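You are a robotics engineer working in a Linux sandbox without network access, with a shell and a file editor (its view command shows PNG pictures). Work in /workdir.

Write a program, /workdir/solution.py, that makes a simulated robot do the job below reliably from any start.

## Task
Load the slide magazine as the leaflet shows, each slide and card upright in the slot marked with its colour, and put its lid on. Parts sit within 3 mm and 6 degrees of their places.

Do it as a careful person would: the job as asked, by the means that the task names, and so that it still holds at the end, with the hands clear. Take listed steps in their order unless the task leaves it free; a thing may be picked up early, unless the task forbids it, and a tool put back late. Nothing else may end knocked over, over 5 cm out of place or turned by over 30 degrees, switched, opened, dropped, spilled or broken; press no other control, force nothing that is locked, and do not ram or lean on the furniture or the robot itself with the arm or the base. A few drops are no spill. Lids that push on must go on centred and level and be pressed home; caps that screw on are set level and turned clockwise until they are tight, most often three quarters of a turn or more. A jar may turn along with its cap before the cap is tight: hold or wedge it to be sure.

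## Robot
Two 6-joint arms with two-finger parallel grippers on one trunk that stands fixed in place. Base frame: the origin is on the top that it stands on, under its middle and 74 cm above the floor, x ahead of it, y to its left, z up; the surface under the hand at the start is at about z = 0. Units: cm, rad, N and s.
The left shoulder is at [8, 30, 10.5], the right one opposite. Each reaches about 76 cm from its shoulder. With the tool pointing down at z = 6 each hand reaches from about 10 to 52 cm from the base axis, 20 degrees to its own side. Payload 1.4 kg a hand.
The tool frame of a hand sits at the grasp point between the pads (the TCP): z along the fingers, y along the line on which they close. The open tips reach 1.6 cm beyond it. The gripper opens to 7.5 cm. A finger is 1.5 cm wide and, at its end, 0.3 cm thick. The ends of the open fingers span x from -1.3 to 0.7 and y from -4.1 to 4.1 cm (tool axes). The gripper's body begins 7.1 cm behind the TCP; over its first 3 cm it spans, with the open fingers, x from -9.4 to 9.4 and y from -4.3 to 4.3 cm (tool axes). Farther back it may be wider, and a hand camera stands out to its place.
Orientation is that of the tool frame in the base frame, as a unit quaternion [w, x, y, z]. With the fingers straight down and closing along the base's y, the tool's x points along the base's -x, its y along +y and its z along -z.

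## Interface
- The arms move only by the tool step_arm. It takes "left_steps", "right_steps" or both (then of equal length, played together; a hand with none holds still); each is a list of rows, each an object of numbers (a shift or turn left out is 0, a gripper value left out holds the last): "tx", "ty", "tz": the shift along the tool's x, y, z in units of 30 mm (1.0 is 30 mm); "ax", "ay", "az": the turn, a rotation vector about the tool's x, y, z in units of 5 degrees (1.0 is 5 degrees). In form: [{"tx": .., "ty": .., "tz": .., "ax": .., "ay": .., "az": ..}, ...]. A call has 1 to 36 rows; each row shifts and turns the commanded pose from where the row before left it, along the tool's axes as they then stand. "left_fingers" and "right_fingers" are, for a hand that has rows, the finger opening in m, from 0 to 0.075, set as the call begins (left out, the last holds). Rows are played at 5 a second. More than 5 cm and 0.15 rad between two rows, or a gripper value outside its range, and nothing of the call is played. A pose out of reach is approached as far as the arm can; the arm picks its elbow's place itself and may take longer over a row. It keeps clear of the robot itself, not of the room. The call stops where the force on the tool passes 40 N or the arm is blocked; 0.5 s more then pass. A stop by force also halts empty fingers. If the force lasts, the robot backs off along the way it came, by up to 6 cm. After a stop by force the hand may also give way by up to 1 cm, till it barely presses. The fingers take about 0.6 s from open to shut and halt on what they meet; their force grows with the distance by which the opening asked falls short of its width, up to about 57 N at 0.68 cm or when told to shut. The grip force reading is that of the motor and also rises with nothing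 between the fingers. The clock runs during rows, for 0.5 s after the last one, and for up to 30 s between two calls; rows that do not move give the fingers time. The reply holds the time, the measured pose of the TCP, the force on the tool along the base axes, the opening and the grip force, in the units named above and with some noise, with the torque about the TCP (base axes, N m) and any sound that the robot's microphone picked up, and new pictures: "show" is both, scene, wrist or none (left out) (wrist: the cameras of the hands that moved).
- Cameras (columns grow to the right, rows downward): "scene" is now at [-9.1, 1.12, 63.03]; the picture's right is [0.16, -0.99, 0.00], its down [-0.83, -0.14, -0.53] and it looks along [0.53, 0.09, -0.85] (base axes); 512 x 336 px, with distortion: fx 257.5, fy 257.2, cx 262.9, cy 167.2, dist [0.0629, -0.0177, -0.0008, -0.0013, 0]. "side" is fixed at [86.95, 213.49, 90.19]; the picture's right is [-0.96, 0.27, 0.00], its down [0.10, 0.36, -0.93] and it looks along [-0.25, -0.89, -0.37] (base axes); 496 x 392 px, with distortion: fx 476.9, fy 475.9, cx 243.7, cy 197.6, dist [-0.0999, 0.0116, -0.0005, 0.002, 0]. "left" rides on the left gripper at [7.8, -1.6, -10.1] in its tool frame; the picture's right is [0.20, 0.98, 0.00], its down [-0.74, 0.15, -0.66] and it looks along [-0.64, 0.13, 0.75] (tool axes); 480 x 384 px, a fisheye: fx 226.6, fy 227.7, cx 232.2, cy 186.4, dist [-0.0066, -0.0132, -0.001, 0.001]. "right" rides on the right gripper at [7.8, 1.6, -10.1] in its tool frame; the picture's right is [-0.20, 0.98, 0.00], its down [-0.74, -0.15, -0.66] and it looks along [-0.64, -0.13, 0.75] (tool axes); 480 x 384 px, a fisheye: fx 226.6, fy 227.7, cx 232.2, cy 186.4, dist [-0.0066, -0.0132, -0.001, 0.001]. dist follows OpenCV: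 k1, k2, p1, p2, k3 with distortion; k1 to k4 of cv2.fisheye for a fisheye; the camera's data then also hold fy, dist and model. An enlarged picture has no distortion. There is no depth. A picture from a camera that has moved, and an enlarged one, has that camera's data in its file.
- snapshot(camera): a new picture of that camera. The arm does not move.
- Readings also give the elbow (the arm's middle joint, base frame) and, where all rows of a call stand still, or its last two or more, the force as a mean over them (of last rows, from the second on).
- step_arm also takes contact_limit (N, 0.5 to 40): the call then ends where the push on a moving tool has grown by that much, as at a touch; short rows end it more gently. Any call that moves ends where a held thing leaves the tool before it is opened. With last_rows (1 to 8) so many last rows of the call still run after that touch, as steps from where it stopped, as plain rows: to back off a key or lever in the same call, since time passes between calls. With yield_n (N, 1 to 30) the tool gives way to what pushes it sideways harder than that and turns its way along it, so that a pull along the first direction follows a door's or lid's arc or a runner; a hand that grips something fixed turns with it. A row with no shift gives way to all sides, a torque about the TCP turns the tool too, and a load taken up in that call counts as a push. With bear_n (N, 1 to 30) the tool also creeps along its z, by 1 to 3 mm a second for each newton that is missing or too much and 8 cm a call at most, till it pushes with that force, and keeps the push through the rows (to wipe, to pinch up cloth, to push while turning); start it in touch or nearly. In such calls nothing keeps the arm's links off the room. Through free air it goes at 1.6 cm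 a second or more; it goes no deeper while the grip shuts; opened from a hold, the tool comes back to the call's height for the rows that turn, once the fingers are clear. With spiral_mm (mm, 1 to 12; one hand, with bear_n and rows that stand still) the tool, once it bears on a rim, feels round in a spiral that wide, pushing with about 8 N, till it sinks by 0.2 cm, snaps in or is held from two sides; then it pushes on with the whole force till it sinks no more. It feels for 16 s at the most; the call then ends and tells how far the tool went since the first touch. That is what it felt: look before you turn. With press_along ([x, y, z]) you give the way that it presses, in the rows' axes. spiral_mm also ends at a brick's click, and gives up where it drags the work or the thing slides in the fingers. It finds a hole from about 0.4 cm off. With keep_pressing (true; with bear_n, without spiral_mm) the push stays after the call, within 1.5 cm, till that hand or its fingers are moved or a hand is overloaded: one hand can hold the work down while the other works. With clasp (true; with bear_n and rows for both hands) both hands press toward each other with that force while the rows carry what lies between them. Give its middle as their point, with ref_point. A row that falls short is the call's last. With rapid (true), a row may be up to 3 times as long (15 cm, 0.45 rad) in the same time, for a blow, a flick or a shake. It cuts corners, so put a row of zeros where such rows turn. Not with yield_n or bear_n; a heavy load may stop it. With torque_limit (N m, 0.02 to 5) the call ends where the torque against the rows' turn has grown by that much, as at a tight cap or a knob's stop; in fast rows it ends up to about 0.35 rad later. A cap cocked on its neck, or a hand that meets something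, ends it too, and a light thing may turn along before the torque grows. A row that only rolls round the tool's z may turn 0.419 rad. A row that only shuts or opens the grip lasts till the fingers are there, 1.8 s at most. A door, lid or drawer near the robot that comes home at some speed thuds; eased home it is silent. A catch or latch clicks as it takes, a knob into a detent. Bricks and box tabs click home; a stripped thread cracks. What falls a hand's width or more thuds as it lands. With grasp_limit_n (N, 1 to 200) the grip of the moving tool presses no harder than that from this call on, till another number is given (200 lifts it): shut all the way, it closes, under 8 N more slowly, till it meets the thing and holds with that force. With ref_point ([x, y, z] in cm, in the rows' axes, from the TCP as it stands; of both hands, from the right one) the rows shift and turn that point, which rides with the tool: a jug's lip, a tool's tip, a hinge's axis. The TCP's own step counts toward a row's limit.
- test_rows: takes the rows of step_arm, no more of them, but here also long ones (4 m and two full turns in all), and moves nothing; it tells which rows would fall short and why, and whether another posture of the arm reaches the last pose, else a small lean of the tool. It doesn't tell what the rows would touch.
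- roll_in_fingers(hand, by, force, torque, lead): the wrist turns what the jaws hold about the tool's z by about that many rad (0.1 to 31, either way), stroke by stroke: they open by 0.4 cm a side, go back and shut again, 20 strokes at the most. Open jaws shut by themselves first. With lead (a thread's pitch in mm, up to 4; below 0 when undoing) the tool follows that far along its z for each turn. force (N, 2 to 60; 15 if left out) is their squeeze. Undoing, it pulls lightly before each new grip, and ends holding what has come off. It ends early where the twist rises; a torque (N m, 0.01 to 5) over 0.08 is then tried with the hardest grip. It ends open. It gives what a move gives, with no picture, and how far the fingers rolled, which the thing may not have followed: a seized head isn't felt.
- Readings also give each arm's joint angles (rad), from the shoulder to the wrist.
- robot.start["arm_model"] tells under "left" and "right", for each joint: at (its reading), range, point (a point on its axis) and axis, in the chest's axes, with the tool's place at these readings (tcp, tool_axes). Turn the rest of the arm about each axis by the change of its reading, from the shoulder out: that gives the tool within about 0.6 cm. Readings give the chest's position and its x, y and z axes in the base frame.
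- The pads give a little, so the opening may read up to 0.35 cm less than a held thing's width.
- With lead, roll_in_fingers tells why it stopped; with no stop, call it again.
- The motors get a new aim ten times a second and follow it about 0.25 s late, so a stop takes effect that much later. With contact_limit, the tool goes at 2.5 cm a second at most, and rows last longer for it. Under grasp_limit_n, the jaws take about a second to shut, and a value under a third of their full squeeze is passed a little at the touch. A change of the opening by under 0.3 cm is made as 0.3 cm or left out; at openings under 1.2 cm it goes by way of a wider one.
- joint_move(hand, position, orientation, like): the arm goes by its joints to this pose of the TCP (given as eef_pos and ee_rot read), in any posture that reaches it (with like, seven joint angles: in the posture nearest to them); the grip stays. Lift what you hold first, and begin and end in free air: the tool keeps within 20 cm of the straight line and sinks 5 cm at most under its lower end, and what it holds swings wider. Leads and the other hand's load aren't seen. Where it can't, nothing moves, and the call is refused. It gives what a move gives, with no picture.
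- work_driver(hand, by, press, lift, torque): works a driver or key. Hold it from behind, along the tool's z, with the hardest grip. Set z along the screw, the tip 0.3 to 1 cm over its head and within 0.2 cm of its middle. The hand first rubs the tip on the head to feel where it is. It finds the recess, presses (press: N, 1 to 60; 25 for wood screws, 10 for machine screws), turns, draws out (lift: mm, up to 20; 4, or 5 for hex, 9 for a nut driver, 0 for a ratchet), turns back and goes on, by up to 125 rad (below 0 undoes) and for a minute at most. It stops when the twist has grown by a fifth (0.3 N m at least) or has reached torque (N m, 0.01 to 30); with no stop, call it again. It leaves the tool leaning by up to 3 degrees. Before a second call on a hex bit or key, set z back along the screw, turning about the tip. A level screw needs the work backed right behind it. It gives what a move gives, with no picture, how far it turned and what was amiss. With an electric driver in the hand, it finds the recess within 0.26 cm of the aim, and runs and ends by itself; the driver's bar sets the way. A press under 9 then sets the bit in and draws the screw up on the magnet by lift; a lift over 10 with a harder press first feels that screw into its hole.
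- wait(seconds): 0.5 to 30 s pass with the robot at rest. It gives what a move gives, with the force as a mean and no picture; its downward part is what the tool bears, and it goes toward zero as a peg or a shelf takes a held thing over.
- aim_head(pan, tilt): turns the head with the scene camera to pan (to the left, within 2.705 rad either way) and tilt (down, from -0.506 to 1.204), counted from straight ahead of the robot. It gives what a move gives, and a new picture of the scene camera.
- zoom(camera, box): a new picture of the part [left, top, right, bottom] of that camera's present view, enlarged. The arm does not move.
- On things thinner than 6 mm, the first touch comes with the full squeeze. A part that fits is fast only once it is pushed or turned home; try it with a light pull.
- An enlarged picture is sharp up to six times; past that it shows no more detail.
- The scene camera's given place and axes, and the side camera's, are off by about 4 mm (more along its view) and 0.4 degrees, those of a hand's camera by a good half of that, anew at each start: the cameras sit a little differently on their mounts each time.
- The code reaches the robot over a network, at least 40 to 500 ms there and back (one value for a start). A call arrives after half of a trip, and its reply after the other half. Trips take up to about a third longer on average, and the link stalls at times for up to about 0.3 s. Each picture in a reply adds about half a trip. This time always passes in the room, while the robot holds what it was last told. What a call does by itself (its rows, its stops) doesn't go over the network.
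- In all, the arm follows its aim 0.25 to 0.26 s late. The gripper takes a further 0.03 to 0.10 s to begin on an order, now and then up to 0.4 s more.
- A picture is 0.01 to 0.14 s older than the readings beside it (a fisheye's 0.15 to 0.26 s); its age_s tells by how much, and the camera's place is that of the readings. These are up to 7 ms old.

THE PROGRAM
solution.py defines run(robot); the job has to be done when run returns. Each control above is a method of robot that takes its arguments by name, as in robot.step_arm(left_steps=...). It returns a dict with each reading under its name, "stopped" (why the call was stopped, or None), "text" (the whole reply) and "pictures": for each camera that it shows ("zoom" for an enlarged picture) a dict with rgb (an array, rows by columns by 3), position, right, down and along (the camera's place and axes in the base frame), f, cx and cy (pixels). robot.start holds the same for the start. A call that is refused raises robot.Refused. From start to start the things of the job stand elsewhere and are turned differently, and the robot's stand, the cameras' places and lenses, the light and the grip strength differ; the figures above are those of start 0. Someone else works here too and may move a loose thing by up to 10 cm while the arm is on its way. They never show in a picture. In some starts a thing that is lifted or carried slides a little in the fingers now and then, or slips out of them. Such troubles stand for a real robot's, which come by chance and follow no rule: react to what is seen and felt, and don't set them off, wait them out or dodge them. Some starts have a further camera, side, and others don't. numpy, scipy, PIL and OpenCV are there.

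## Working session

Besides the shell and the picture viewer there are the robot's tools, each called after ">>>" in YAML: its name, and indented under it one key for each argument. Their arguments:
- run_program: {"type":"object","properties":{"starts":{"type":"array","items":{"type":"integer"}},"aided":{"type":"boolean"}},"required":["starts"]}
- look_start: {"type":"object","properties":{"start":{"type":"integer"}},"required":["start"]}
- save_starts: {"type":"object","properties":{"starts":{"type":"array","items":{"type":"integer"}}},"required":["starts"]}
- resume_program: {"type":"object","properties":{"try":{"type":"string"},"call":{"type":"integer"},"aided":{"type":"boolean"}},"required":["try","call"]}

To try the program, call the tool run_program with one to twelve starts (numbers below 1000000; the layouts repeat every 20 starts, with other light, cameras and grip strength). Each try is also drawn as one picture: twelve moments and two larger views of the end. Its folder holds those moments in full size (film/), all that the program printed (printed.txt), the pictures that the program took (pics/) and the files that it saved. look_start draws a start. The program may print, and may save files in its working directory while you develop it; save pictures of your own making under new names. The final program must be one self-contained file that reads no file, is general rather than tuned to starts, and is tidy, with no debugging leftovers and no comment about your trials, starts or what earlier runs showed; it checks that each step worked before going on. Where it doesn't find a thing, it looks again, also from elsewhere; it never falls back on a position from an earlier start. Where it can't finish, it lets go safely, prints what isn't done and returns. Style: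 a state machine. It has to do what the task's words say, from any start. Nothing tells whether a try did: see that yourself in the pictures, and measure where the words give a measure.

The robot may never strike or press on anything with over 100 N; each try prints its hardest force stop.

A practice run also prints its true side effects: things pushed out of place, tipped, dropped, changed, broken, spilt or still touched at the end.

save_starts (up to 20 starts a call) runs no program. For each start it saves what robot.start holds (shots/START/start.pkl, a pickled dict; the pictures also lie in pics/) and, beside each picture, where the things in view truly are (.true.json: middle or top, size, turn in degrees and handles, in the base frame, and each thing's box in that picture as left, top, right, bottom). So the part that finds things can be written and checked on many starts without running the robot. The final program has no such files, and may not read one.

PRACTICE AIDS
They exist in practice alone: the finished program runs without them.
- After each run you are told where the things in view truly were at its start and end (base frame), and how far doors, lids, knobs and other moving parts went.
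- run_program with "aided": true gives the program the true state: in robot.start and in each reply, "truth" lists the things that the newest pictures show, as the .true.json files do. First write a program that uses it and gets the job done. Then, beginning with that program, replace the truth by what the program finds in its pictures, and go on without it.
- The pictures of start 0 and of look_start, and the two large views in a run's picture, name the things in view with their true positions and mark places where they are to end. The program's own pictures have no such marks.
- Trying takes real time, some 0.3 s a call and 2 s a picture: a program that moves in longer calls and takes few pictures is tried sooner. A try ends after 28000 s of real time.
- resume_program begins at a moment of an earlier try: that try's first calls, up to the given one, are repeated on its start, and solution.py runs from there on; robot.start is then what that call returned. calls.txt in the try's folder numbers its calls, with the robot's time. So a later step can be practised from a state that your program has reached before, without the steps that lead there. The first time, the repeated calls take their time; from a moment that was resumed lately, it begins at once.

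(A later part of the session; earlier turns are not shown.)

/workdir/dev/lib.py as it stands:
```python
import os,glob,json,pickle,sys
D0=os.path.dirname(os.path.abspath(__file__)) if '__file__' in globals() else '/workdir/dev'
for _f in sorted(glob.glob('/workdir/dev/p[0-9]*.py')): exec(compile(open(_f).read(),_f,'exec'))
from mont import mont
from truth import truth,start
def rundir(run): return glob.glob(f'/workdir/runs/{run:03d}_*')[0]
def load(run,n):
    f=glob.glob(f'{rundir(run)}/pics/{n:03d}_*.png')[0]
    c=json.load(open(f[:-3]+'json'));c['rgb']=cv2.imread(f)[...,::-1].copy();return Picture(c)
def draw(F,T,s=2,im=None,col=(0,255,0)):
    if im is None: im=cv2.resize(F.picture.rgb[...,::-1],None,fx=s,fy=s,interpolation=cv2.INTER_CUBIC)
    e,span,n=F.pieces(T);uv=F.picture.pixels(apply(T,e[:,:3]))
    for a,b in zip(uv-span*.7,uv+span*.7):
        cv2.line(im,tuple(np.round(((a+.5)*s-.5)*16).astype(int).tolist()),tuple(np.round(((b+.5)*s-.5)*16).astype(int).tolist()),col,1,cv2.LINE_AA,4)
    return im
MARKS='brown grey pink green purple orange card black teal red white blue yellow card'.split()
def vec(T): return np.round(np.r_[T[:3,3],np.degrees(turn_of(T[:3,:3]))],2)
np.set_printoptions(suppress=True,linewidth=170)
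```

```bash
cd /workdir/dev; cat p6_arm.py p7_cell.py
```

```text
# ---------------------------------------------------------------- an arm

FRICTION_LAG = np.array([[-6, -16, -19, -13, -11, -9], [6, 14, 12, 11, 13, 10]]) / 1000
STICK_SLIP = np.array([2.0, 3.0, 3.5, 2.5, 2.5, 2.5]) / 1000
STIFFNESS = np.array([80, 85, 82, 15, 10, 10.0])
SWING, SHOULDER = np.eye(6)[:2]
ROW_UNITS = np.r_[[3.0] * 3, [np.radians(5)] * 3]
ARM_ERRORS = np.diag(np.r_[[0.025, 0.025, 0.025, 0.04, 0.03, 0.03], [0.3] * 3, [0.008] * 3, [3e-4, 3e-4, 1e-3],
                           [0.001, 0.001]] ** 2)
WOBBLE = np.diag(np.array([0.0015, 0.0012, 0.0012, 0.002, 0.002, 0.002]) ** 2)


class Trouble(Exception):
    """A step didn't work."""


class Arm:
    """Moves one arm along joint paths, making up for its friction and for the errors of its readings."""

    def __init__(self, robot, hand, belief):
        self.robot, self.hand, self.belief = robot, hand, belief
        self.chain, self.wide = Chain(robot.start, hand), Picture(robot.start["pictures"][hand])
        self.keys = [(hand, "errors"), (hand, "wobble"), (hand, "fingers")]
        for key, spread in zip(self.keys, (ARM_ERRORS, WOBBLE, spread_of(0.25, 0.3))):
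            belief.renew(key, spread)
        self.lag, self.way, self.held = FRICTION_LAG.copy(), np.zeros(6), None
        self.take(robot.start)
        self.aim, self.in_step, self.tuned = self.read, False, False

    @property
    def doubt(self):
        """About how far off its camera may be, in cm and in degrees."""
        return 0.5 if self.tuned else 2.5

    def find_fingers(self):
        """Learns from a picture at rest how the camera sits on the hand."""
        self.take(self.robot.wait(seconds=1))
        self.wide = Picture(self.robot.snapshot(camera=self.hand)["pictures"][self.hand])
        self.chain.camera = inv(self.chain.forward(self.read)) @ self.wide.T
        sight = self.keys, lambda: inv(self.lens)
        T, _, spread = self.belief.expect(*sight)
        match = Fitter(self.wide, fingers_shape(self.opening), T).find(spread)
        if match.score > 0.5:
            self.belief.learn(*sight, match)

    def take(self, reply):
        self.reply, self.opening = reply, reply[self.hand + "_opening"]
        q = np.array(reply[self.hand + "_joint angles"])[JOINTS]
        off = reply[self.hand + "_eef_pos"] - self.chain.forward(q)[:3, 3]
        self.read = q + np.linalg.pinv(self.chain.jacobian(q)[:3], 0.05) @ off

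    def offsets(self, q):
        """True less read joint angles: fixed errors, sag under the arm's weight, and play in the gears."""
        errors = self.belief[self.keys[0]]
        *joints, (tcp, _) = self.chain.frames(q)
        out = np.zeros(np.shape(q)) + errors[:6] + self.belief[self.keys[1]]
        for j, (p, _) in enumerate(joints):
            out[..., j + 1] += errors[12 + j] * (np.linalg.norm((tcp - p)[..., :2], axis=-1) - (30, 30, 8)[j])
        out[..., [0, 4]] += (errors[15:] - [0.0025, 0.0014]) * self.way[[0, 4]]
        return out

    @property
    def mount(self):
        """The true tool frame, in the one that the chain gives."""
        return self.chain.camera @ twist(self.belief[self.keys[0]][6:12]) @ inv(self.lens)

    @property
    def lens(self):
        """The camera in the true tool frame."""
        return twist(self.belief[self.keys[2]]) @ self.chain.camera

    @property
    def q(self):
        return self.read + self.offsets(self.read)

    @property
    def T(self):
        return self.chain.forward(self.q) @ self.mount

    @property
    def eye(self):
        return self.T @ self.lens

    def solve(self, T):
        """True joint angles for these poses of the tool, and their room to the limits."""
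        q, room = self.chain.inverse(T @ inv(self.mount))
        return q, np.where(room > -0.3, self.room(q), room)

    def room(self, q):
        return self.chain.room(q - self.offsets(q))

    def raised(self, T, least, most):
        """The pose T raised by most, or by as much as the arm can reach."""
        heights = np.arange(max(most, least + 0.1), least, -0.5)
        room = self.solve(np.array([shift(0, 0, height) @ T for height in heights]))[1]
        return shift(0, 0, heights[room > 0.07].max(initial=least)) @ T

    def line(self, *poses, step=0.5):
        """The joint path along straight lines from where the tool is through these poses."""
        out = [self.T]
        for T in poses:
            A, (cm, rad) = out[-1], apart(out[-1], T)
            out += [between(A, T, s) for s in np.linspace(0, 1, 2 + int(max(cm, 25 * rad) / step))[1:]]
        return self.solve(np.array(out))[0]

    def sync(self):
        """Sets the commanded pose, which a stop leaves unknown, to where the arm is."""
        self.aim = np.clip(self.read, self.chain.limits[:, 0] + 0.03, self.chain.limits[:, 1] - 0.03)
        T = self.chain.forward(self.aim)
        quaternion = np.roll(Rotation.from_matrix(T[:3, :3]).as_quat(), 1)
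        self.take(self.robot.joint_move(hand=self.hand, position=T[:3, 3].tolist(), orientation=quaternion.tolist()))
        self.belief.renew(self.keys[1], WOBBLE)
        self.in_step = True

    def rows(self, path, speed):
        """Commanded joint angles, row by row, along a path of true ones."""
        path = np.where(np.ptp(path, axis=0) > 1e-6, path - self.offsets(path), self.read)
        poses = self.chain.forward(path)
        steps = np.array([apart(A, B) for A, B in zip(poses, poses[1:])]) * [1, 27]
        along = np.r_[0, np.cumsum(np.maximum(steps.max(1), 25 * np.abs(np.diff(path, axis=0)).max(1)) + 1e-9)]
        count = int(np.ceil(along[-1] / speed))
        if count > 2:
            paces = np.minimum(1, (np.minimum(np.arange(count + 2), np.arange(count + 2)[::-1]) + 1) / 2.6)
        else:
            paces = np.ones(count)
        at = np.cumsum(paces) / paces.sum() * along[-1]
        wanted = np.stack([np.interp(at, along, path[:, j]) for j in range(6)], 1)
        lag, last, aims = self.aim - self.read, self.read, []
        lag = np.where(np.abs(wanted - last).max(0) < 0.001, np.clip(lag, *0.5 * self.lag), lag)
        for q in wanted:
            change = np.where(np.abs(q - last) < 0.001, 0, q - last)
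            lag = np.where(change > 0, np.maximum(lag, self.lag[1]), lag)
            lag = np.where(change < 0, np.minimum(lag, self.lag[0]), lag)
            lag = np.where(np.abs(q - self.read) > 0.012, np.clip(lag, *self.lag), lag)
            self.way, last = np.clip(self.way + change / 0.003, -1, 1), last + change
            aims.append(last + lag)
        return aims + aims[-1:] * 2

    def play(self, wanted, **options):
        """Sends the rows that take the commanded pose through these joint angles."""
        aims = [self.aim]
        for aim in np.clip(wanted, self.chain.limits[:, 0] + 0.005, self.chain.limits[:, 1] - 0.005):
            cm, rad = apart(self.chain.forward(aims[-1]), self.chain.forward(aim))
            aims += list(np.linspace(aims[-1], aim, 2 + int(max(cm / 4.7, rad / 0.14)))[1:])
        aims = aims[1:]
        for first in range(0, len(aims), 36):
            poses = self.chain.forward(np.array([self.aim, *aims[first:first + 36]]))
            rows = [dict(zip(("tx", "ty", "tz", "ax", "ay", "az"), (untwist(inv(A) @ B) / ROW_UNITS).tolist()))
                    for A, B in zip(poses, poses[1:])]
            self.take(self.robot.step_arm(**{self.hand + "_steps": rows}, **options))
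            self.aim = aims[first:first + 36][-1]
            if self.reply["stopped"]:
                self.aim, self.in_step = self.read, False
                raise Trouble(f"the {self.hand} arm was stopped: {self.reply['stopped']}")

    def follow(self, path, speed=3.0, opening=None, **options):
        """Follows a path of true joint angles at speed cm a row."""
        before = self.read
        if opening is not None:
            options[self.hand + "_fingers"] = opening / 100
        self.play(self.rows(path, speed), **options)
        moved = self.read - before
        self.belief.renew(self.keys[1], WOBBLE, keep=0.97 * np.exp(-np.abs(moved).max() / 0.4))
        for side, sign in enumerate((-1, 1)):
            surprise = np.clip(self.aim - self.read - self.lag[side], -0.004, 0.004)
            self.lag[side] += 0.3 * surprise * (sign * moved > 0.02) * (self.way == sign)

    def go(self, *poses, speed=1.0, **options):
        self.follow(self.line(*poses), speed, **options)

    def nudge(self, T, point, speed=0.5, **options):
        """Moves toward the pose T with as few joints as will do, for each one that breaks loose adds an error."""
        q = self.q
        J = self.chain.jacobian(q)
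        J[:3] += np.cross(J[3:].T, apply(self.T, point) - self.chain.forward(q)[:3, 3]).T
        J /= np.array([0.08, 0.08, 0.2, 0.02, 0.02, 0.025])[:, None]
        want, choices = J @ (self.solve(T)[0] - q), []
        for used in grid(*[[0, 1]] * 6)[1:]:
            change = np.linalg.lstsq(J * used, want, rcond=None)[0]
            cost = ((J @ change - want) ** 2).sum() + ((J * used * STICK_SLIP) ** 2).sum()
            choices.append((cost + 9 * (self.chain.room(self.read + change) < 0.02), change))
        self.follow(np.linspace(q, q + min(choices, key=lambda o: o[0])[1], 4), speed, **options)

    def lever(self, q, point):
        """How far a point of the tool is from the shoulder, seen from above."""
        return np.hypot(*(apply(self.chain.forward(q) @ self.mount, point) - self.chain.frames(q)[0][0])[:2])

    def dip(self, point, down):
        """Lowers a point of the tool by the shoulder alone: friction holds the other joints, so it keeps its course."""
        self.follow(np.linspace(self.q, self.q + SHOULDER * down / self.lever(self.q, point), 4), 0.3)

    def stalled(self):
        """Whether the shoulder trails its command by more than friction makes it."""
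        return self.aim[1] - self.read[1] > 0.033

    def push(self, force):
        """Bears down with the fingertips, by commanding each joint as far on as it gives under that force."""
        J, tool = self.chain.jacobian(self.read), self.chain.forward(self.read)[:3, 2]
        give = -force * (J[:3] + np.cross(J[3:].T, TIP * tool).T)[2] / 100 / STIFFNESS
        self.play([*np.linspace(self.aim, self.read + give, 4)[1:], self.read + give])
        self.belief.renew(self.keys[1], 4 * WOBBLE)

    def miss(self, T, point):
        """How far the tool is from the pose T, in cm at a point of it; height and tilt count for less."""
        away = turn_of(self.T[:3, :3] @ T[:3, :3].T)
        return np.linalg.norm(np.r_[(apply(self.T, point) - apply(T, point)) * [1, 1, 0.35], 2.5 * away])

    def settle(self, T, point, within, tries=5):
        for _ in range(tries):
            if self.miss(T, point) > within:
                self.nudge(T, point)

    def grip(self, opening, rows=3, **options):
        self.play([self.aim] * rows, **{self.hand + "_fingers": opening / 100}, **options)

    def let_go(self, opening):
        self.held = None
        self.grip(min(opening, 7.5))

    def picture(self, points=None):
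        """A picture of the hand's camera: enlarged to show these points, or else the whole view."""
        if points is None:
            picture = Picture(self.robot.snapshot(camera=self.hand)["pictures"][self.hand])
        else:
            box = self.wide.frame(apply(inv(self.eye), points))
            picture = Picture(self.robot.zoom(camera=self.hand, box=box)["pictures"]["zoom"])
        read = self.chain.inverse(picture.T @ inv(self.chain.camera))[0]
        if np.abs(read - self.read).max() < 0.05:
            self.read = read
        return picture

    def boxes(self):
        """What of the hand may hide things from its camera."""
        T, gap = self.T, self.opening / 2
        boxes = [Box.spanning((x, side * gap, z), (0.75, side * (gap + thick), -7)) for side in (-1, 1)
                 for x, thick, z in ((-0.6, 0.3, 1.5), (-1.4, 0.5, 0.3), (-2.6, 0.8, -1.3), (-4.5, 1.5, -3.2))]
        return [box.at(T) for box in boxes + [Box.spanning((-9.4, -4.3, -11), (1.4, 4.3, -6.6))]]

    def balls(self, q, opening=None):
        """Centres and radii of the balls that fill the arm and what it holds."""
        hand = self.chain.hand_balls(self.opening if opening is None else opening)
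        if self.held:
            filling = self.held.shape.filling()
            hand = np.vstack([hand, np.c_[apply(self.held.local, filling[:, :3]), filling[:, 3]]])
        return self.chain.balls(q, np.c_[apply(self.mount, hand[:, :3]), hand[:, 3]])


class Head:
    """The scene camera."""

    keys, doubt = ["head"], 0.4

    def __init__(self, robot, belief):
        self.robot, self.belief = robot, belief
        self.wide = Picture(robot.start["pictures"]["scene"])
        belief.renew("head", spread_of([0.4, 0.4, 0.7], 0.4))

    @property
    def eye(self):
        return self.wide.T @ twist(self.belief["head"])

    def aim(self, pan, tilt):
        reply = self.robot.aim_head(pan=float(np.clip(pan, -2.6, 2.6)), tilt=float(np.clip(tilt, 0, 1.2)))
        self.wide = Picture(reply["pictures"]["scene"])
        self.belief.loosen("head", spread_of(0.02, 0.05))

    def picture(self, points=None):
        """The whole view as the head turned, or one enlarged to show these points; it turns to them if it has to."""
        if points is None:
            return self.wide
        if not self.wide.inside(self.wide.project(points), 8).all():
            x, y, z = points.mean(0) - self.eye[:3, 3]
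            self.aim(np.arctan2(y, x), np.arctan2(-z, np.hypot(x, y)))
        box = self.wide.frame(apply(inv(self.eye), points))
        return Picture(self.robot.zoom(camera="scene", box=box)["pictures"]["zoom"])

# ---------------------------------------------------------------- the work place

STANDING = spread_of([1.2, 1.2, 0.01], [0.03, 0.03, 6])
JOSTLED = spread_of([0.08, 0.08, 0], [0, 0, 0.4])
IN_GROOVE = carried(spread_of([0.25, 0.03, 0.02], [1.5, 0.3, 0.4]), shift(0, 0, 2))
CRUISE = 7.8
PARKED, LOOKOUT = np.array([[0.0, -0.45, 1.35, 0.9, np.pi / 2, 0.0], [0.0, -0.2, 1.6, 1.42, np.pi / 2, 0.0]])
POST = [Box.spanning((-5.2, -5.2, 0), (5.2, 5.2, 5.5)), Box(pose(turn([0, -0.2, 0]), (-6, 0, 32)), (2.6, 2.6, 33))]


class Cell:
    """The robot and the things round it: looking at them, and moving between them."""

    def __init__(self, robot):
        self.robot, self.belief, self.things, self.leaflet = robot, Belief(), [], None
        self.head, self.overview = Head(robot, self.belief), None
        self.arms = [Arm(robot, hand, self.belief) for hand in ("left", "right")]

    def other(self, arm):
        return self.arms[1 - self.arms.index(arm)]

    def hiding(self, viewer, shown):
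        """The boxes, in the camera's frame, that may hide the things to be shown."""
        boxes = [box for thing in self.things if thing not in shown for box in thing.boxes()]
        back = inv(viewer.eye)
        return [box.at(back).grown(-0.02) for box in boxes + (viewer.boxes() if viewer in self.arms else [])]

    def outline(self, thing):
        """The shape to look for, and the things in it; a rack counts with its slides."""
        slides = [other for other in self.things if other.holder is thing and thing.name == "rack"]
        return loaded(thing.shape, [(s.name, s.local) for s in slides]) if slides else thing.shape, [thing] + slides

    def see(self, viewer, picture, thing, least, doubt=None):
        """Learns from a picture where a thing is, which may have moved within doubt; tells whether it was there."""
        sight = viewer.keys + thing.keys, lambda: inv(viewer.eye) @ thing.T
        (T, _, spread), (shape, shown) = self.belief.expect(*sight), self.outline(thing)
        fitter = Fitter(picture, shape, T, self.hiding(viewer, shown))
        match = fitter.find(spread)
        away = untwist(inv(T) @ match.T)
        unlikely = away @ np.linalg.solve(spread, away) > 30
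        if doubt is not None and (unlikely or match.score < least + 0.3):
            moved = fitter.find(spread + doubt)
            if moved.score > max(least, match.score + (-0.05 if unlikely else 0.08)):
                self.belief.loosen(thing, 9 * doubt)
                match = moved
        if match.score > least:
            self.belief.learn(*sight, match)
        return match.score > least

    def on_table(self, x, y, radius):
        """Whether the first view of the table showed its top round this place."""
        uv = self.overview.project(grid([x - radius, x, x + radius], [y - radius, y, y + radius], [0]))
        colours = self.overview.sample(uv) / self.overview.cast()
        return self.overview.inside(uv).all() and (np.linalg.norm(hue_space(colours - TOP), axis=1) < 0.3).all()

    def obstacles(self, arm, things):
        boxes = POST + [Box(shift(*other.chain.foot), (4.2, 4.2, 7)) for other in self.arms]
        boxes += [box for thing in things if thing.holder is not arm for box in thing.boxes()]
        if self.leaflet:
            wall = Box.spanning((-90, 33, 0), (90, 60, 120)).at(self.leaflet.T)
            boxes += [box.grown(0.8) for box in self.leaflet.boxes()] + [wall]
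        return boxes

    def clearance(self, arm, q, things=(), floor=0.0, opening=None, alone=False):
        """The least gap (cm) round the arm at these joint angles; the upper arm's foot is left out."""
        centres, radii = arm.balls(q, opening)
        own, own_radii = centres[..., :5, :], radii[:5]
        centres, radii = centres[..., 2:, :], radii[2:]
        gaps = centres[..., 2] - floor
        low, high = centres.reshape(-1, 3).min(0) - 9, centres.reshape(-1, 3).max(0) + 9
        for box in self.obstacles(arm, things):
            corners = box.corners()
            if (corners.max(0) > low).all() and (corners.min(0) < high).all():
                gaps = np.minimum(gaps, box.distance(centres))
        other = self.other(arm)
        for centre, radius in zip(*[part[:18] for part in other.balls(PARKED if alone else other.q)]):
            gaps = np.minimum(gaps, np.linalg.norm(centres - centre, axis=-1) - radius - 3)
        inner = np.linalg.norm(centres[..., 11:, None, :] - own[..., None, :, :], axis=-1) - own_radii - 1
        gaps[..., 11:] = np.minimum(gaps[..., 11:], inner.min(-1))
        return (gaps - radii).min(-1)

    def route(self, arm, goal, opening):
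        """A short joint path to the goal that keeps, where it can, above all that stands on the table."""
        start, random = arm.q, np.random.default_rng(0)

        def gaps(path):
            return np.array([25 * arm.room(path), self.clearance(arm, path, self.things, opening=opening),
                             self.clearance(arm, path, floor=CRUISE, opening=opening)])

        def judge(vias):
            way = np.array([start, *vias, goal])
            path = np.vstack([np.linspace(a, b, 2 + int(np.abs(b - a).max() / 0.05))[:-1] for a, b in zip(way, way[1:])]
                             + [goal])
            away = np.abs(path[:, None] - [start, goal]).max(-1)
            wanted = np.minimum(1.2, (ends[:, None] - 0.3 + np.multiply.outer([5, 6, 3], away)).min(-1))
            lack = np.maximum(wanted - gaps(path), 0).max(1)
            return lack @ [5, 5, 1] + 2 * np.linalg.norm(np.diff(way, axis=0), axis=1).sum(), lack, vias, path

        ends = gaps(np.array([start, goal]))
        cost, lack, vias, path = judge(np.linspace(start, goal, 5)[[1, 3]])
        for attempt in range(400):
            if not lack.any():
                break
            aside = random.normal(size=6) * [0.2, 0.4, 0.5, 0.6, 0.4, 0.2] - np.array([0, 0.5, 0, 0.2, 0, 0]) * (attempt % 2)
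            trial = judge(vias + np.outer(random.choice([0, 1, 1], 2), aside) * random.uniform(0.2, 1) ** 2)
            if trial[0] < cost:
                cost, lack, vias, path = trial
        if lack[:2].max() > 0.6 or ends[:2, 1].min() < -0.5:
            raise Trouble(f"the {arm.hand} arm finds no free way")
        return path

    def travel(self, arm, goal, opening=None):
        if not arm.in_step:
            arm.sync()
        arm.follow(self.route(arm, goal, opening), opening=opening)

    def park(self, arm):
        if np.abs(PARKED - arm.q).max() > 0.2:
            self.travel(arm, PARKED)

    def lookouts(self):
        """Brings one camera after another to a view of the table."""
        for pan in (0, 0.7, -0.7):
            self.head.aim(pan, 1.0)
            yield self.head
        for arm in self.arms:
            for swing in (-0.9, 0, 0.9):
                if self.clearance(arm, LOOKOUT + swing * SWING, self.things) > 3:
                    self.travel(arm, LOOKOUT + swing * SWING)
                    yield arm
            self.park(arm)

    def seek(self, shape, avoid, margin=2.5, yaw=6):
        """Looks for a thing from one place after another: gives its pose, a close picture and that camera's pose."""
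        for viewer in self.lookouts():
            picture, eye, leads = viewer.picture(), viewer.eye, []
            spread = spread_of([1.5, 1.5, viewer.doubt], [viewer.doubt, viewer.doubt, yaw])
            for T in sweep(picture, eye, shape, 6, margin):
                if all(thing.boxes()[0].distance(T[:3, 3] + UP) > 1 for thing in avoid):
                    match = Fitter(picture, shape, inv(eye) @ T).find(spread, keep=1, tries=1000)
                    leads.append((match.score + match.colour, levelled(eye @ match.T)))
            for _, T in sorted(leads, key=lambda lead: -lead[0])[:3]:
                close = viewer.picture(apply(T, shape.corners() * 1.15))
                ways = [Fitter(close, shape, inv(viewer.eye) @ T @ F).find(spread) for F in (np.eye(4), HALF_TURN)]
                best = max(ways, key=lambda m: m.score + m.colour)
                if best.score > 0.45 and best.colour > 0.4:
                    T = levelled(viewer.eye @ best.T)
                    for arm in self.arms:
                        self.park(arm)
                    return T, close, T @ inv(best.T)
        return None, None, None
```

```bash
cd /workdir/dev; cat p8_plan.py
```

```text
# ---------------------------------------------------------------- parts, grips and plans

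PADS = shift(0, 0, 1)
TILTS = np.radians(np.arange(-45, 76, 5))


class Grip:
    """A way to hold a part: the fingertips reach down to the level low, tilted about the line that they close on."""

    def __init__(self, yaw, tilt, along, low, width, opening, force, cost):
        R = turn([0, tilt, 0]) @ np.diag([1.0, -1, -1])
        self.T = flat(0, 0, yaw) @ pose(R, (along, 0, low + 0.65 * abs(np.sin(tilt))) - R @ (0.08, 0, TIP))
        self.width, self.opening, self.force, self.cost = width, opening, force, cost + (tilt - 0.2) ** 2

    def spread(self, cm, degrees):
        """The spread of a held part's pose that goes with this spread between the pads."""
        return carried(spread_of(cm, degrees), inv(self.T @ PADS))


def families(yaw, *rest):
    """Two families of grips, with the camera on either side; those of one family differ only in their tilt."""
    return [[Grip(yaw + side, tilt, *rest) for tilt in TILTS] for side in (0, np.pi)]


class Part(Thing):
    """A thing that goes to its seat on the magazine. Heights are those of its foot above the seat."""

    done, tries = False, 0

    @property
    def title(self):
        return self.name if self.name in ("lid", "card") else self.name + " slide"

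    def rise(self, T):
        """How far it has to be lifted from the pose T to pass over everything."""
        return CRUISE + 0.4 - apply(T, self.shape.corners())[:, 2].min()


class Slide(Part):
    foot, clear, mouth, free, aside = np.array([0, 0, -SLIDE[2]]), 3.6, 1.9, 0.9, -0.6
    seated = carried(spread_of([0.06, 0.03, 0.03], [1.2, 0.5, 0.5]), shift(0, 0, 1.6))

    def __init__(self, belief, k, *place):
        super().__init__(belief, ORDER[k], slide_shape(ORDER[k]), *place)
        self.seat = slot(k)

    def sequels(self, way, ways):
        """The ways in which it can be taken on from the table: it only stands between fingers on its faces."""
        return [way] if way.grips[0].width < 1 else []

    def grips(self):
        force, cost = (3, 6) if self.name == "card" else (15, 3)
        return (families(0, 0, 1.4, 0.3, 2.4, 30, 0) + families(0, 1.5, 1.4, 0.3, 2.4, 30, 0.4)
                + families(np.pi / 2, 0, 1.3, 5.0, 7.0, force, cost))


class Lid(Part):
    foot, clear, mouth, free, aside, seat = np.zeros(3), 5.5, 1.0, 0.35, 0.0, LID_SEAT
    seated = spread_of([0.04, 0.04, 0.3], [1.5, 2, 0.4])

    def sequels(self, way, ways):
        return ways

    def grips(self):
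        return families(np.pi / 2, 0, 5.85, 1.16, 4.0, 50, 0) + families(0, 0, 5.85, 4.8, 7.5, 50, 0.6)


class Plan:
    """An arm takes a part by a grip to a seat, in the frame of a base or else on the table; then another plan may follow."""

    def __init__(self, arm, part, grip, base, seat, cost):
        self.arm, self.part, self.grip, self.base, self.seat = arm, part, grip, base, seat
        self.cost, self.then = cost, None

    def taking(self, height=0.0):
        return shift(0, 0, height) @ self.part.T @ self.grip.T

    def placing(self, height=0.0, aside=0.0):
        held = inv(self.part.local) if self.part.holder is self.arm else self.grip.T
        return (self.base.T if self.base else np.eye(4)) @ shift(0, aside, height) @ self.seat @ held

    def foot(self):
        """The held part's foot, in the tool frame."""
        return apply(self.part.local, self.part.foot)

    def offset(self):
        """Where the held part's foot is from its place, along the seat's axes."""
        return apply(inv(self.placing() @ self.part.local) @ self.part.T, self.part.foot) - self.part.foot

    def hover(self):
        """The tool's pose from which a dip takes the part's foot through the mouth of its seat."""
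        arm = self.arm
        q = arm.solve(self.placing(self.part.mouth))[0]
        return arm.chain.forward(q - SHOULDER * max(0.018, 0.5 / arm.lever(q, self.foot()))) @ arm.mount

    def lower(self, goal):
        """Lowers the held part to this height in a few dips, unless the arm stalls."""
        arm, mouth = self.arm, self.part.mouth
        lever = arm.lever(arm.q, self.foot())
        for _ in range(5):
            height = self.offset()[2]
            if height < goal + 0.25:
                break
            if height > mouth or lever > 28:
                arm.dip(self.foot(), height - max(goal, min(mouth - 0.01 * lever, height - 0.02 * lever)))
            else:
                arm.nudge(self.placing(max(goal, height - 0.5)), self.foot(), 0.15)
            if arm.stalled():
                break

    def holds(self):
        return -0.2 < self.arm.opening - self.grip.width + 0.1 * (self.grip.width > 1) < 0.15


class Way:
    """What it costs one arm to handle a part with each grip of a family."""

    def __init__(self, cell, part, arm, grips):
        self.cell, self.part, self.arm, self.grips = cell, part, arm, grips
        self.others = [thing for thing in cell.things if thing is not part]
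        self.seats, magazine = (part.seat, part.seat @ HALF_TURN), cell.magazine.T
        far = max(0, np.linalg.norm(magazine[:3, 3] - arm.chain.foot) - 40) / 10
        self.seating = np.array([self.effort(magazine @ seat, (part.free + 0.5, part.clear), grips[0].width)
                                 for seat in self.seats]) + far + 0.5 * (not arm.tuned)

    def effort(self, T, heights, opening):
        """How hard it is to hold the part at these heights over the pose T, and to lift it over everything."""
        held = np.array([grip.T for grip in self.grips])
        q, room = self.arm.solve(np.array([shift(0, 0, height) @ T @ held for height in (*heights, self.part.rise(T))]))
        gap, reached = np.full(room.shape, -1.0), room > 0
        if reached.any():
            gap[reached] = self.cell.clearance(self.arm, q[reached], self.others, opening=opening, alone=True)
        cost = np.where((room < 0.06) | (gap < 0), np.inf, 0.05 / np.maximum(room, 0.01) + 0.3 / np.maximum(gap + 0.2, 0.01))
        return cost[:-1].max(0) + np.minimum(0.3 * cost[-1], 1.5)

    def taking(self, T):
        return self.effort(T, (0, 3.0), self.grips[0].opening) + [grip.cost for grip in self.grips]

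    def holding(self, plan):
        """No cost for the grip that a plan has the part in, and no way to the others."""
        return np.array([0 if plan.arm is self.arm and np.allclose(grip.T, plan.grip.T) else np.inf for grip in self.grips])

    def onward(self, costs):
        """The best plan to the part's seat, where each grip has cost this much so far."""
        total = self.seating + costs
        seat, grip = np.unravel_index(total.argmin(), total.shape)
        return Plan(self.arm, self.part, self.grips[grip], self.cell.magazine, self.seats[seat], total.min())

    def stopovers(self, costs):
        """Plans that stand the part on the bare table, in easy reach."""
        chain, boxes = self.arm.chain, self.cell.obstacles(self.arm, self.others)
        room = np.abs(self.part.shape.corners()[:, :2]).max() + 3
        for reach, swing in grid([26, 34, 42], chain.side * np.arange(-0.75, 1.0, 0.25)) if costs.min() < np.inf else ():
            x, y, _ = place = apply(flat(*chain.foot[:2], swing), (reach, 0, 1))
            if min(box.distance(place) for box in boxes) > room and self.cell.on_table(x, y, room):
                for yaw in np.arange(8) * np.pi / 4:
                    spot = flat(x, y, swing + yaw, -self.part.foot[2])
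                    total = costs + self.taking(spot)
                    if total.min() < np.inf:
                        yield Plan(self.arm, self.part, self.grips[total.argmin()], None, spot, total.min())


def best_plan(cell, part, plan=None, final=True):
    """The best plan for a part, from where it stands or from the grip of a plan; if not final, just to the table."""
    ways = [Way(cell, part, arm, grips) for arm in cell.arms for grips in part.grips()]
    starts = {way: way.holding(plan) if plan else way.taking(part.T) for way in ways}
    plans = [way.onward(starts[way]) for way in ways if final]
    if all(plan.cost == np.inf for plan in plans):
        for way in ways:
            sequels = [sequel for sequel in part.sequels(way, ways) if sequel.seating.min() < np.inf]
            for stop in way.stopovers(starts[way]) if sequels or not final else ():
                if final:
                    stop.then = min((sequel.onward(sequel.taking(stop.seat)) for sequel in sequels), key=lambda p: p.cost)
                    stop.cost += stop.then.cost
                plans.append(stop)
    plans = [plan for plan in plans if plan.cost < np.inf]
    if not plans:
        raise Trouble(f"the {part.title} can't be brought to its place")
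    return min(plans, key=lambda plan: plan.cost)
```

```bash
cd /workdir/dev; cat p9_job.py devlog.py
```

```text
# ---------------------------------------------------------------- the job

ASKEW = spread_of([0.4, 0.3, 0.6], [4, 10, 4])
LEANING = carried(spread_of([0.1, 0.15, 0.02], [5, 0.2, 2]), shift(0, 0, SLIDE[2]))
MOST_TROUBLES, MOST_TRIES = 20, 12


class Job(Cell):
    """Each state does one step, checks it, and returns the next state."""

    def __init__(self, robot):
        super().__init__(robot)
        self.magazine, self.lid, self.parts, self.plan, self.troubles = None, None, [], None, 0

    def run(self):
        state = self.start
        while state:
            try:
                state = state()
            except (Trouble, self.robot.Refused) as trouble:
                print("Trouble:", trouble)
                self.troubles += 1
                state = self.recover if self.troubles < MOST_TROUBLES + 3 else self.report

    # ---- looks

    def see_magazine(self, arm):
        self.belief.loosen(self.magazine, JOSTLED)
        picture = arm.picture(apply(self.magazine.T, grid([-5.2, 5.2], [-7, 7], [DECK])))
        if not self.see(arm, picture, self.magazine, 0.45, STANDING):
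            raise Trouble("the magazine isn't where it was")

    def see_held(self):
        plan, arm, part = self.plan, self.plan.arm, self.plan.part
        if not plan.holds():
            raise Trouble(f"the {part.title} has left the fingers")
        picture = arm.picture(apply(part.T, part.shape.boxes[0].grown(0.9).corners()))
        return self.see(arm, picture, part, 0.4, plan.grip.spread([0.4, 0, 0.4], [0, 8, 0]))

    def see_part(self, margin):
        """Looks at the part to be taken, and at what it stands in; tells how far from its known place it was."""
        arm, part = self.plan.arm, self.plan.part
        base, before = part.holder or part, inv(arm.T) @ part.T
        self.belief.loosen(base, JOSTLED)
        picture = arm.picture(apply(part.T, part.shape.boxes[0].grown(margin).corners()))
        if not self.see(arm, picture, base, 0.35, STANDING) or part.holder and not self.see(arm, picture, part, 0.3):
            raise Trouble(f"the {part.title} isn't where it was")
        return apart(before, inv(arm.T) @ part.T)[0]

    def find(self, kind, name, shape, **options):
        T, close, eye = self.seek(shape, self.things, **options)
        if T is None:
            raise Trouble(f"the {name} isn't in sight")
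        self.things.append(kind(self.belief, name, shape, T, STANDING))
        return self.things[-1], close, inv(eye) @ T

    # ---- states

    def start(self):
        for arm in self.arms:
            arm.find_fingers()
        return self.survey

    def survey(self):
        """Finds the things on the table, and tells the slides apart by their colours."""
        self.things, self.parts, misfits, seats = [], [], [], []
        for arm in self.arms:
            self.park(arm)
        self.head.aim(0, 1.0)
        self.overview = self.head.wide
        self.leaflet = self.find(Thing, "leaflet", leaflet_shape(), margin=0)[0]
        self.magazine = self.find(Thing, "magazine", magazine_shape())[0]
        for _ in range(2):
            rack, close, T = self.find(Thing, "rack", loaded(rack_shape(), [("slide", seat) for seat in SEATS]))
            hiding = [box.at(T).grown(-0.03) for box in rack.shape.boxes]
            misfits += [colour_misfits(close, T @ seat, hiding) for seat in SEATS]
            seats += [(seat, IN_GROOVE, rack) for seat in SEATS]
            rack.shape = rack_shape()
        self.lid = self.find(Lid, "lid", lid_shape(), yaw=25)[0]
        costs = np.array(misfits)[:, [list(PALETTE).index(name) for name in ORDER]]
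        slides = [Slide(self.belief, k, *seats[i]) for k, i in zip(*linear_sum_assignment(costs.T))]
        self.things, self.parts = self.things[1:] + slides, slides + [self.lid]
        return self.choose

    def choose(self):
        """Plans for the next part in the leaflet's order."""
        part = next((part for part in self.parts if not part.done), None)
        held = any(arm.held for arm in self.arms)
        if not held and (not part or self.troubles >= MOST_TROUBLES):
            return self.finish
        self.plan = best_plan(self, part, self.plan if held else None, self.troubles < MOST_TROUBLES)
        self.park(self.other(self.plan.arm))
        return self.carry if held else self.approach if self.plan.arm.tuned else self.tune

    def tune(self):
        """Learns the errors of an arm's readings from views of the magazine."""
        plan = self.plan.then or self.plan
        for height, aside in ((7.5, -3), (6, 2)):
            self.travel(plan.arm, plan.arm.solve(plan.arm.raised(plan.placing(0, aside), 4, height))[0], plan.grip.opening)
            self.see_magazine(plan.arm)
        self.plan.arm.tuned = True
        return self.choose

    def approach(self):
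        plan, arm = self.plan, self.plan.arm
        self.travel(arm, arm.solve(plan.taking(3.3))[0], plan.grip.opening)
        if self.see_part(4.0) > 1.5:
            return self.choose
        arm.go(plan.taking(1.6), plan.taking())
        return self.grasp

    def grasp(self):
        plan, arm, part, grip = self.plan, self.plan.arm, self.plan.part, self.plan.grip
        if self.see_part(1.8) > 1.0:
            raise Trouble(f"the {part.title} has moved")
        arm.settle(plan.taking(), (0, 0, TIP), 0.15, 3)
        arm.grip(0, 6, grasp_limit_n=grip.force)
        if not plan.holds():
            raise Trouble(f"the fingers missed the {part.title}")
        off = untwist(inv(arm.T @ PADS) @ plan.taking() @ PADS) * [1, 0, 1, 0, 1, 0]
        part.put(PADS @ twist(off) @ inv(grip.T @ PADS), grip.spread([0.1, 0.01, 0.08], [0.3, 0.8, 0.3]), arm)
        arm.held = part
        arm.go(shift(0, 0, 2) @ arm.T, arm.raised(arm.T, 2.5, part.rise(part.T)), speed=1.5)
        self.see_held()
        return self.carry

    def carry(self):
        plan, arm, part = self.plan, self.plan.arm, self.plan.part
        over = plan.placing(0, part.aside)
        self.travel(arm, arm.solve(arm.raised(over, part.clear, part.rise(over @ part.local)))[0])
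        self.see_held()
        if not plan.base:
            return self.set_down
        before = inv(arm.T) @ self.magazine.T
        self.see_magazine(arm)
        return self.choose if apart(before, inv(arm.T) @ self.magazine.T)[0] > 1.5 else self.align

    def align(self):
        plan, arm, part = self.plan, self.plan.arm, self.plan.part
        arm.go(plan.placing(part.clear, part.aside), plan.hover())
        self.see_held()
        self.see_magazine(arm)
        arm.settle(plan.hover(), plan.foot(), 0.1)
        return self.insert

    def insert(self):
        """Lowers the part into the mouth of its seat; where it catches, lifts it for a fresh look."""
        plan, arm, part = self.plan, self.plan.arm, self.plan.part
        plan.lower(part.free)
        self.see_held()
        self.see_magazine(arm)
        _, aside, height = plan.offset()
        if height < part.free + 0.45 and abs(aside) < 0.35:
            return self.press if part is self.lid else self.release
        part.tries += 1
        if part.tries % 4 == 0:
            raise Trouble(f"the {part.title} doesn't go in")
        arm.go(shift(0, 0, part.clear - height) @ arm.T)
        return self.align

    def press(self):
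        for force in (4, 10, 18, 25, 10, 0):
            self.plan.arm.push(force)
        return self.release

    def release(self):
        plan, arm, part = self.plan, self.plan.arm, self.plan.part
        arm.let_go(plan.grip.width + 0.6)
        part.put(plan.seat, part.seated, self.magazine)
        arm.go(shift(0, 0, 2.5) @ arm.T)
        return self.inspect

    def inspect(self):
        plan, arm, part = self.plan, self.plan.arm, self.plan.part
        self.see_magazine(arm)
        self.see(arm, arm.picture(apply(part.T, part.shape.boxes[0].grown(0.9).corners())), part, 0.3, ASKEW)
        part.done = True
        return self.choose

    def set_down(self):
        """Stands the part on the table; a slide stays between the fingers while the hand tilts to its next grip."""
        plan, arm, part = self.plan, self.plan.arm, self.plan.part
        arm.go(plan.placing(3), plan.placing(1.2))
        plan.lower(-0.4)
        self.see_held()
        T = levelled(part.T, -part.foot[2])
        arm.let_go(plan.grip.width + 0.6)
        part.put(T, JOSTLED + LEANING * (part is not self.lid))
        if plan.then and part is not self.lid:
            self.plan = plan.then
            arm.go(self.plan.taking())
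            return self.grasp
        arm.go(shift(0, 0, 3) @ arm.T)
        return self.choose

    def recover(self):
        """Lifts the hand off the work and clears the view."""
        if not self.plan:
            return self.survey if self.troubles < 3 else self.report
        plan, arm, part = self.plan, self.plan.arm, self.plan.part
        if not arm.in_step:
            arm.sync()
        if arm.held and not plan.holds():
            part.put(part.T, STANDING)
            arm.held = None
        if not arm.held and arm.opening < plan.grip.width + 0.4:
            arm.let_go(plan.grip.width + 0.6)
        lowest = apply(part.T, part.foot)[2] if arm.held else arm.T[2, 3] - TIP
        if lowest < CRUISE:
            arm.go(arm.raised(arm.T, 1, CRUISE + 1 - lowest))
        for arm in self.arms:
            self.park(arm)
        return self.search

    def search(self):
        """Checks the things that stand on the table, and finds those again that have been moved."""
        for thing in self.things:
            shape = self.outline(thing)[0]
            if not thing.holder and not self.see(self.head, self.head.picture(apply(thing.T, 1.2 * shape.corners())),
                                                 thing, 0.4, STANDING):
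                T = self.seek(shape, [other for other in self.things if not other.holder and other is not thing], yaw=15)[0]
                if T is None:
                    raise Trouble(f"the {thing.name} isn't in sight")
                thing.put(T, STANDING)
        return self.choose

    def finish(self):
        for arm in self.arms:
            self.park(arm)
        return self.report

    def report(self):
        missing = [part.title for part in self.parts if not part.done] if self.parts else ["all the parts"]
        print("Not in place: " + ", ".join(missing) if missing else "The magazine is loaded and its lid is on.")


def run(robot):
    Job(robot).run()


# ---- dev logging
import pickle as _pickle, os as _os, traceback as _tb, io as _io
np.set_printoptions(suppress=True,linewidth=170)
_D=dict(n=0,clock=0,truth=None,fits=[],k=0)
def _log(*a):
    with open('log.txt','a') as f: print(f"[{_D['n']} {_D['clock']:.0f}s]",*a,file=f)
def _vec(T): return np.round(np.r_[T[:3,3],np.degrees(turn_of(T[:3,:3]))],2)
def _mr(v): return np.round(np.array(v)*1000).astype(int)
class _Rec:
    def __init__(s,robot): s._r=robot;s.start=robot.start;s.Refused=robot.Refused
    def __getattr__(s,name):
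        f=getattr(s._r,name)
        def call(**kw):
            try: r=f(**kw)
            except s.Refused as e: _log('REFUSED',name,e);raise
            _D['n']+=1;_D['clock']=r.get('clock',_D['clock'])
            if r.get('truth'): _D['truth']=r['truth']
            if r.get('stopped'): _log('STOPPED',name,r['stopped'])
            t=[l for l in (r.get('text') or '').split('\n') if 'sound' in l or 'heard' in l]
            if t: _log('SOUND',t)
            _D['last']=r
            return r
        return call
class _P(_pickle.Pickler):
    def persistent_id(s,o):
        if isinstance(o,_Rec): return 'robot'
        if isinstance(o,type) and globals().get(o.__name__) is o and o.__module__==Job.__module__: return o.__name__
class _U(_pickle.Unpickler):
    def persistent_load(s,k): return _D['robot'] if k=='robot' else globals()[k]
def _dump(o,f):
    def red(x): return (_new,(type(x),),x.__dict__)
    with open(f,'wb') as h: _P(h).dump(o)
_print=print
def print(*a,**k):
    if 'file' not in k: _log('PRINT',*a)
    _print(*a,**k)
_see=Cell.see;_find=Fitter.find
def _s(self,viewer,picture,thing,*a,**kw):
    _D['ctx']=(self,viewer,thing)
    try: return _see(self,viewer,picture,thing,*a,**kw)
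    finally: _D['ctx']=None
Cell.see=_s
def _f(F,S,*a,**kw):
    t=time.process_time();m=_find(F,S,*a,**kw)
    if not _D.get('ctx'): return m
    self,viewer,thing=_D['ctx'];_D['k']+=1;w='W' if getattr(F,'used',0) else ' ';F.used=1;d=untwist(inv(F.T)@m.T)
    _log(f"  #{_D['k']} {w} {thing.name:8s} s={m.score:.2f} c={m.colour:.2f} n={F.pieces(m.T)[0][:,12].sum():.0f} d={_vec(inv(F.T)@m.T)} sd={np.round(np.sqrt(np.diag(S))[:3],2)} x2={d@np.linalg.solve(S,d):.0f}")
    _os.makedirs('fits',exist_ok=True);kids=self.outline(thing)[1][1:]
    np.savez(f"fits/{_D['k']:04d}",n=_D['n'],name=thing.name,T=F.T,S=S,fit=m.T,score=m.score,eye=viewer.eye,held=thing.holder is viewer,
        kids=[o.name for o in kids],kidT=[o.local for o in kids],hide=np.array([np.r_[b.T.ravel(),b.half] for b in F.hiding]))
    return m
Fitter.find=_f
_nudge=Arm.nudge
def _n(self,T,point,*a,**kw):
    e=lambda:np.round(np.r_[apply(self.T,point)-apply(T,point),np.degrees(turn_of(self.T[:3,:3]@T[:3,:3].T))],2)
    b,q,l=e(),self.read,self.aim-self.read;r=_nudge(self,T,point,*a,**kw)
    _log('    nudge',b,'->',e(),_mr(self.read-q),'lag',_mr(l),_mr(self.aim-self.read),self.reply.get(self.hand+'_ft_force'));return r
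Arm.nudge=_n
_pic=Arm.picture
def _p(self,*a):
    T=self.T;r=_pic(self,*a);d=self.T[:3,3]-T[:3,3]
    if np.abs(d).max()>.12: _log('    creep',np.round(d,2))
    return r
Arm.picture=_p
_dip=Arm.dip
def _d(self,point,down):
    j=_D['job'];p=j.plan;e=lambda:np.round(np.r_[p.offset(),_vec(inv(p.placing()@p.part.local)@p.part.T)[3:]],2)
    b,q,l=e(),self.read,self.aim-self.read;r=_dip(self,point,down)
    _log(f'    dip {down:.2f}',b,'->',e(),_mr(self.read-q),'lag',_mr(l),_mr(self.aim-self.read),_mr(self.lag[:,1]),self.reply.get(self.hand+'_ft_force'));return r
Arm.dip=_d
def _state(name):
    f=getattr(Job,name)
    def g(self,*a,**kw):
        p=self.plan;info=''
        if p:
            info=f'{p.arm.hand} {p.part.name} op={p.arm.opening}'
            if name=='approach': info+=f' grip={_vec(p.grip.T)} cost={p.cost:.2f} q={np.round(p.arm.solve(p.taking())[0],2)}'
            if p.part.holder is p.arm or p.part.holder is p.base: info+=f' off={_vec(inv((p.base.T if p.base else np.eye(4))@p.seat)@p.part.T)}'
        _log(name.upper(),info)
        if name=='choose' and _D.get('save',True):
            for o in [self.head.wide,self.overview]+[a.wide for a in self.arms]: o.blurs={}
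            for a_ in self.arms: a_.reply={k:v for k,v in a_.reply.items() if k!='pictures'}
            _os.makedirs('cp',exist_ok=True);_dump(self,f"cp/{_D['n']}.pkl")
        if name in _HOOKS: 
            r=_HOOKS[name](self)
            if r is not None: return r or None
        return f(self,*a,**kw)
    setattr(Job,name,g)
_HOOKS={};_RESUME=None
for _s in STATES if 'STATES' in globals() else 'survey choose tune approach grasp carry align insert release recover relocate inspect search press finish regrasp set_down give_up'.split():
    if hasattr(Job,_s): _state(_s)
def run(robot):
    r=_D['robot']=_Rec(robot);t=time.process_time()
    try:
        if _RESUME:
            job=_U(open(_RESUME,'rb')).load();_D['n']=int(_RESUME.split('/')[-1][:-4]);Job.start=lambda self:self.choose
        else: job=Job(r)
        _D['job']=job;job.run()
    except Exception: _log(_tb.format_exc());print(_tb.format_exc()[-600:])
    _log('END cpu',time.process_time()-t)
_route=Cell.route
def _r(self,arm,goal,opening):
    t=time.process_time();p=_route(self,arm,goal,opening);t=time.process_time()-t
    _log(f'    route {t:.1f}s len {np.linalg.norm(np.diff(p,axis=0),axis=1).sum():.2f}/{np.linalg.norm(p[0]-p[-1]):.2f} floor {self.clearance(arm,p,floor=CRUISE,opening=opening)[[0,-1]].round(1)} {self.clearance(arm,p,floor=CRUISE,opening=opening).min():.1f} things {self.clearance(arm,p,self.things,opening=opening).min():.1f}')
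    return p
Cell.route=_r
```

```bash
cd /workdir/dev; cat b.sh; cat mock.py; ./b.sh; ls ../runs
```

```text
#!/bin/bash
cd /workdir/dev; cat p[0-9]*.py devlog.py "$@" > ../solution.py
import sys,os
from lib import *
import reach
from mock0 import Mock
def prepare(n,G):
    """perfect perception"""
    racks,sl,mag,lid=reach.layout(n)
    def see(self,viewer,picture,thing,least,doubt=None): return True
    G['Cell'].see=see
    G['Arm'].find_fingers=lambda s:None
    def survey(c):
        S=np.eye(6)*1e-6;B=c.belief;g=lambda k:G[k]
        for a in c.arms: c.park(a)
        P=c.overview=c.head.wide;sh=g('leaflet_shape')()
        ms=[Fitter(P,sh,inv(P.T)@T).find(spread_of([1.5,1.5,.4],[.4,.4,6]),1,1000) for T in sweep(P,P.T,sh,3,0)]
        c.leaflet=g('Thing')(B,'leaflet',sh,levelled(P.T@max(ms,key=lambda m:m.score+m.colour).T),S)
        c.magazine=g('Thing')(B,'magazine',g('magazine_shape')(),mag,S);c.lid=g('Lid')(B,'lid',g('lid_shape')(),lid,S)
        R={k:g('Thing')(B,'rack',g('rack_shape')(),T,S) for k,T in racks.items()}
        s=[g('Slide')(B,k,inv(racks[reach.SEAT[m][0]])@sl[m],S,R[reach.SEAT[m][0]]) for k,m in enumerate(reach.RORDER)]
        c.things=[c.magazine,c.lid,*R.values(),*s];c.parts=s+[c.lid];return c.choose
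    G['Job'].survey=survey
    G['Arm'].push=lambda *a:None
if __name__=='__main__':
    n=int(sys.argv[1]);G={'__name__':'sol'};exec(compile(open('../solution.py').read(),'solution.py','exec'),G);prepare(n,G)
    os.makedirs('/tmp/mock',exist_ok=True);os.chdir('/tmp/mock');open('log.txt','w')
    class M(Mock):
        def step_arm(s,**k):
            for h in s.C:
                if h+'_fingers' in k: s.o[h]=k[h+'_fingers']*100 or G['_D']['job'].plan.grip.width-.07
            return super().step_arm(**k)
    G['run'](M(n))
002_start0
003_start0
004_start0
005_start0
005_start7
006_start8
007_start8
008_start8
009_start8
010_start8
011_start8
012_start13
012_start17
012_start2
012_start4
012_start9
013_start8
014_start8
015_start2
015_start8
016_start8
017_start13
017_start4
017_start8
018_start13
018_start4
018_start8
019_start13
```

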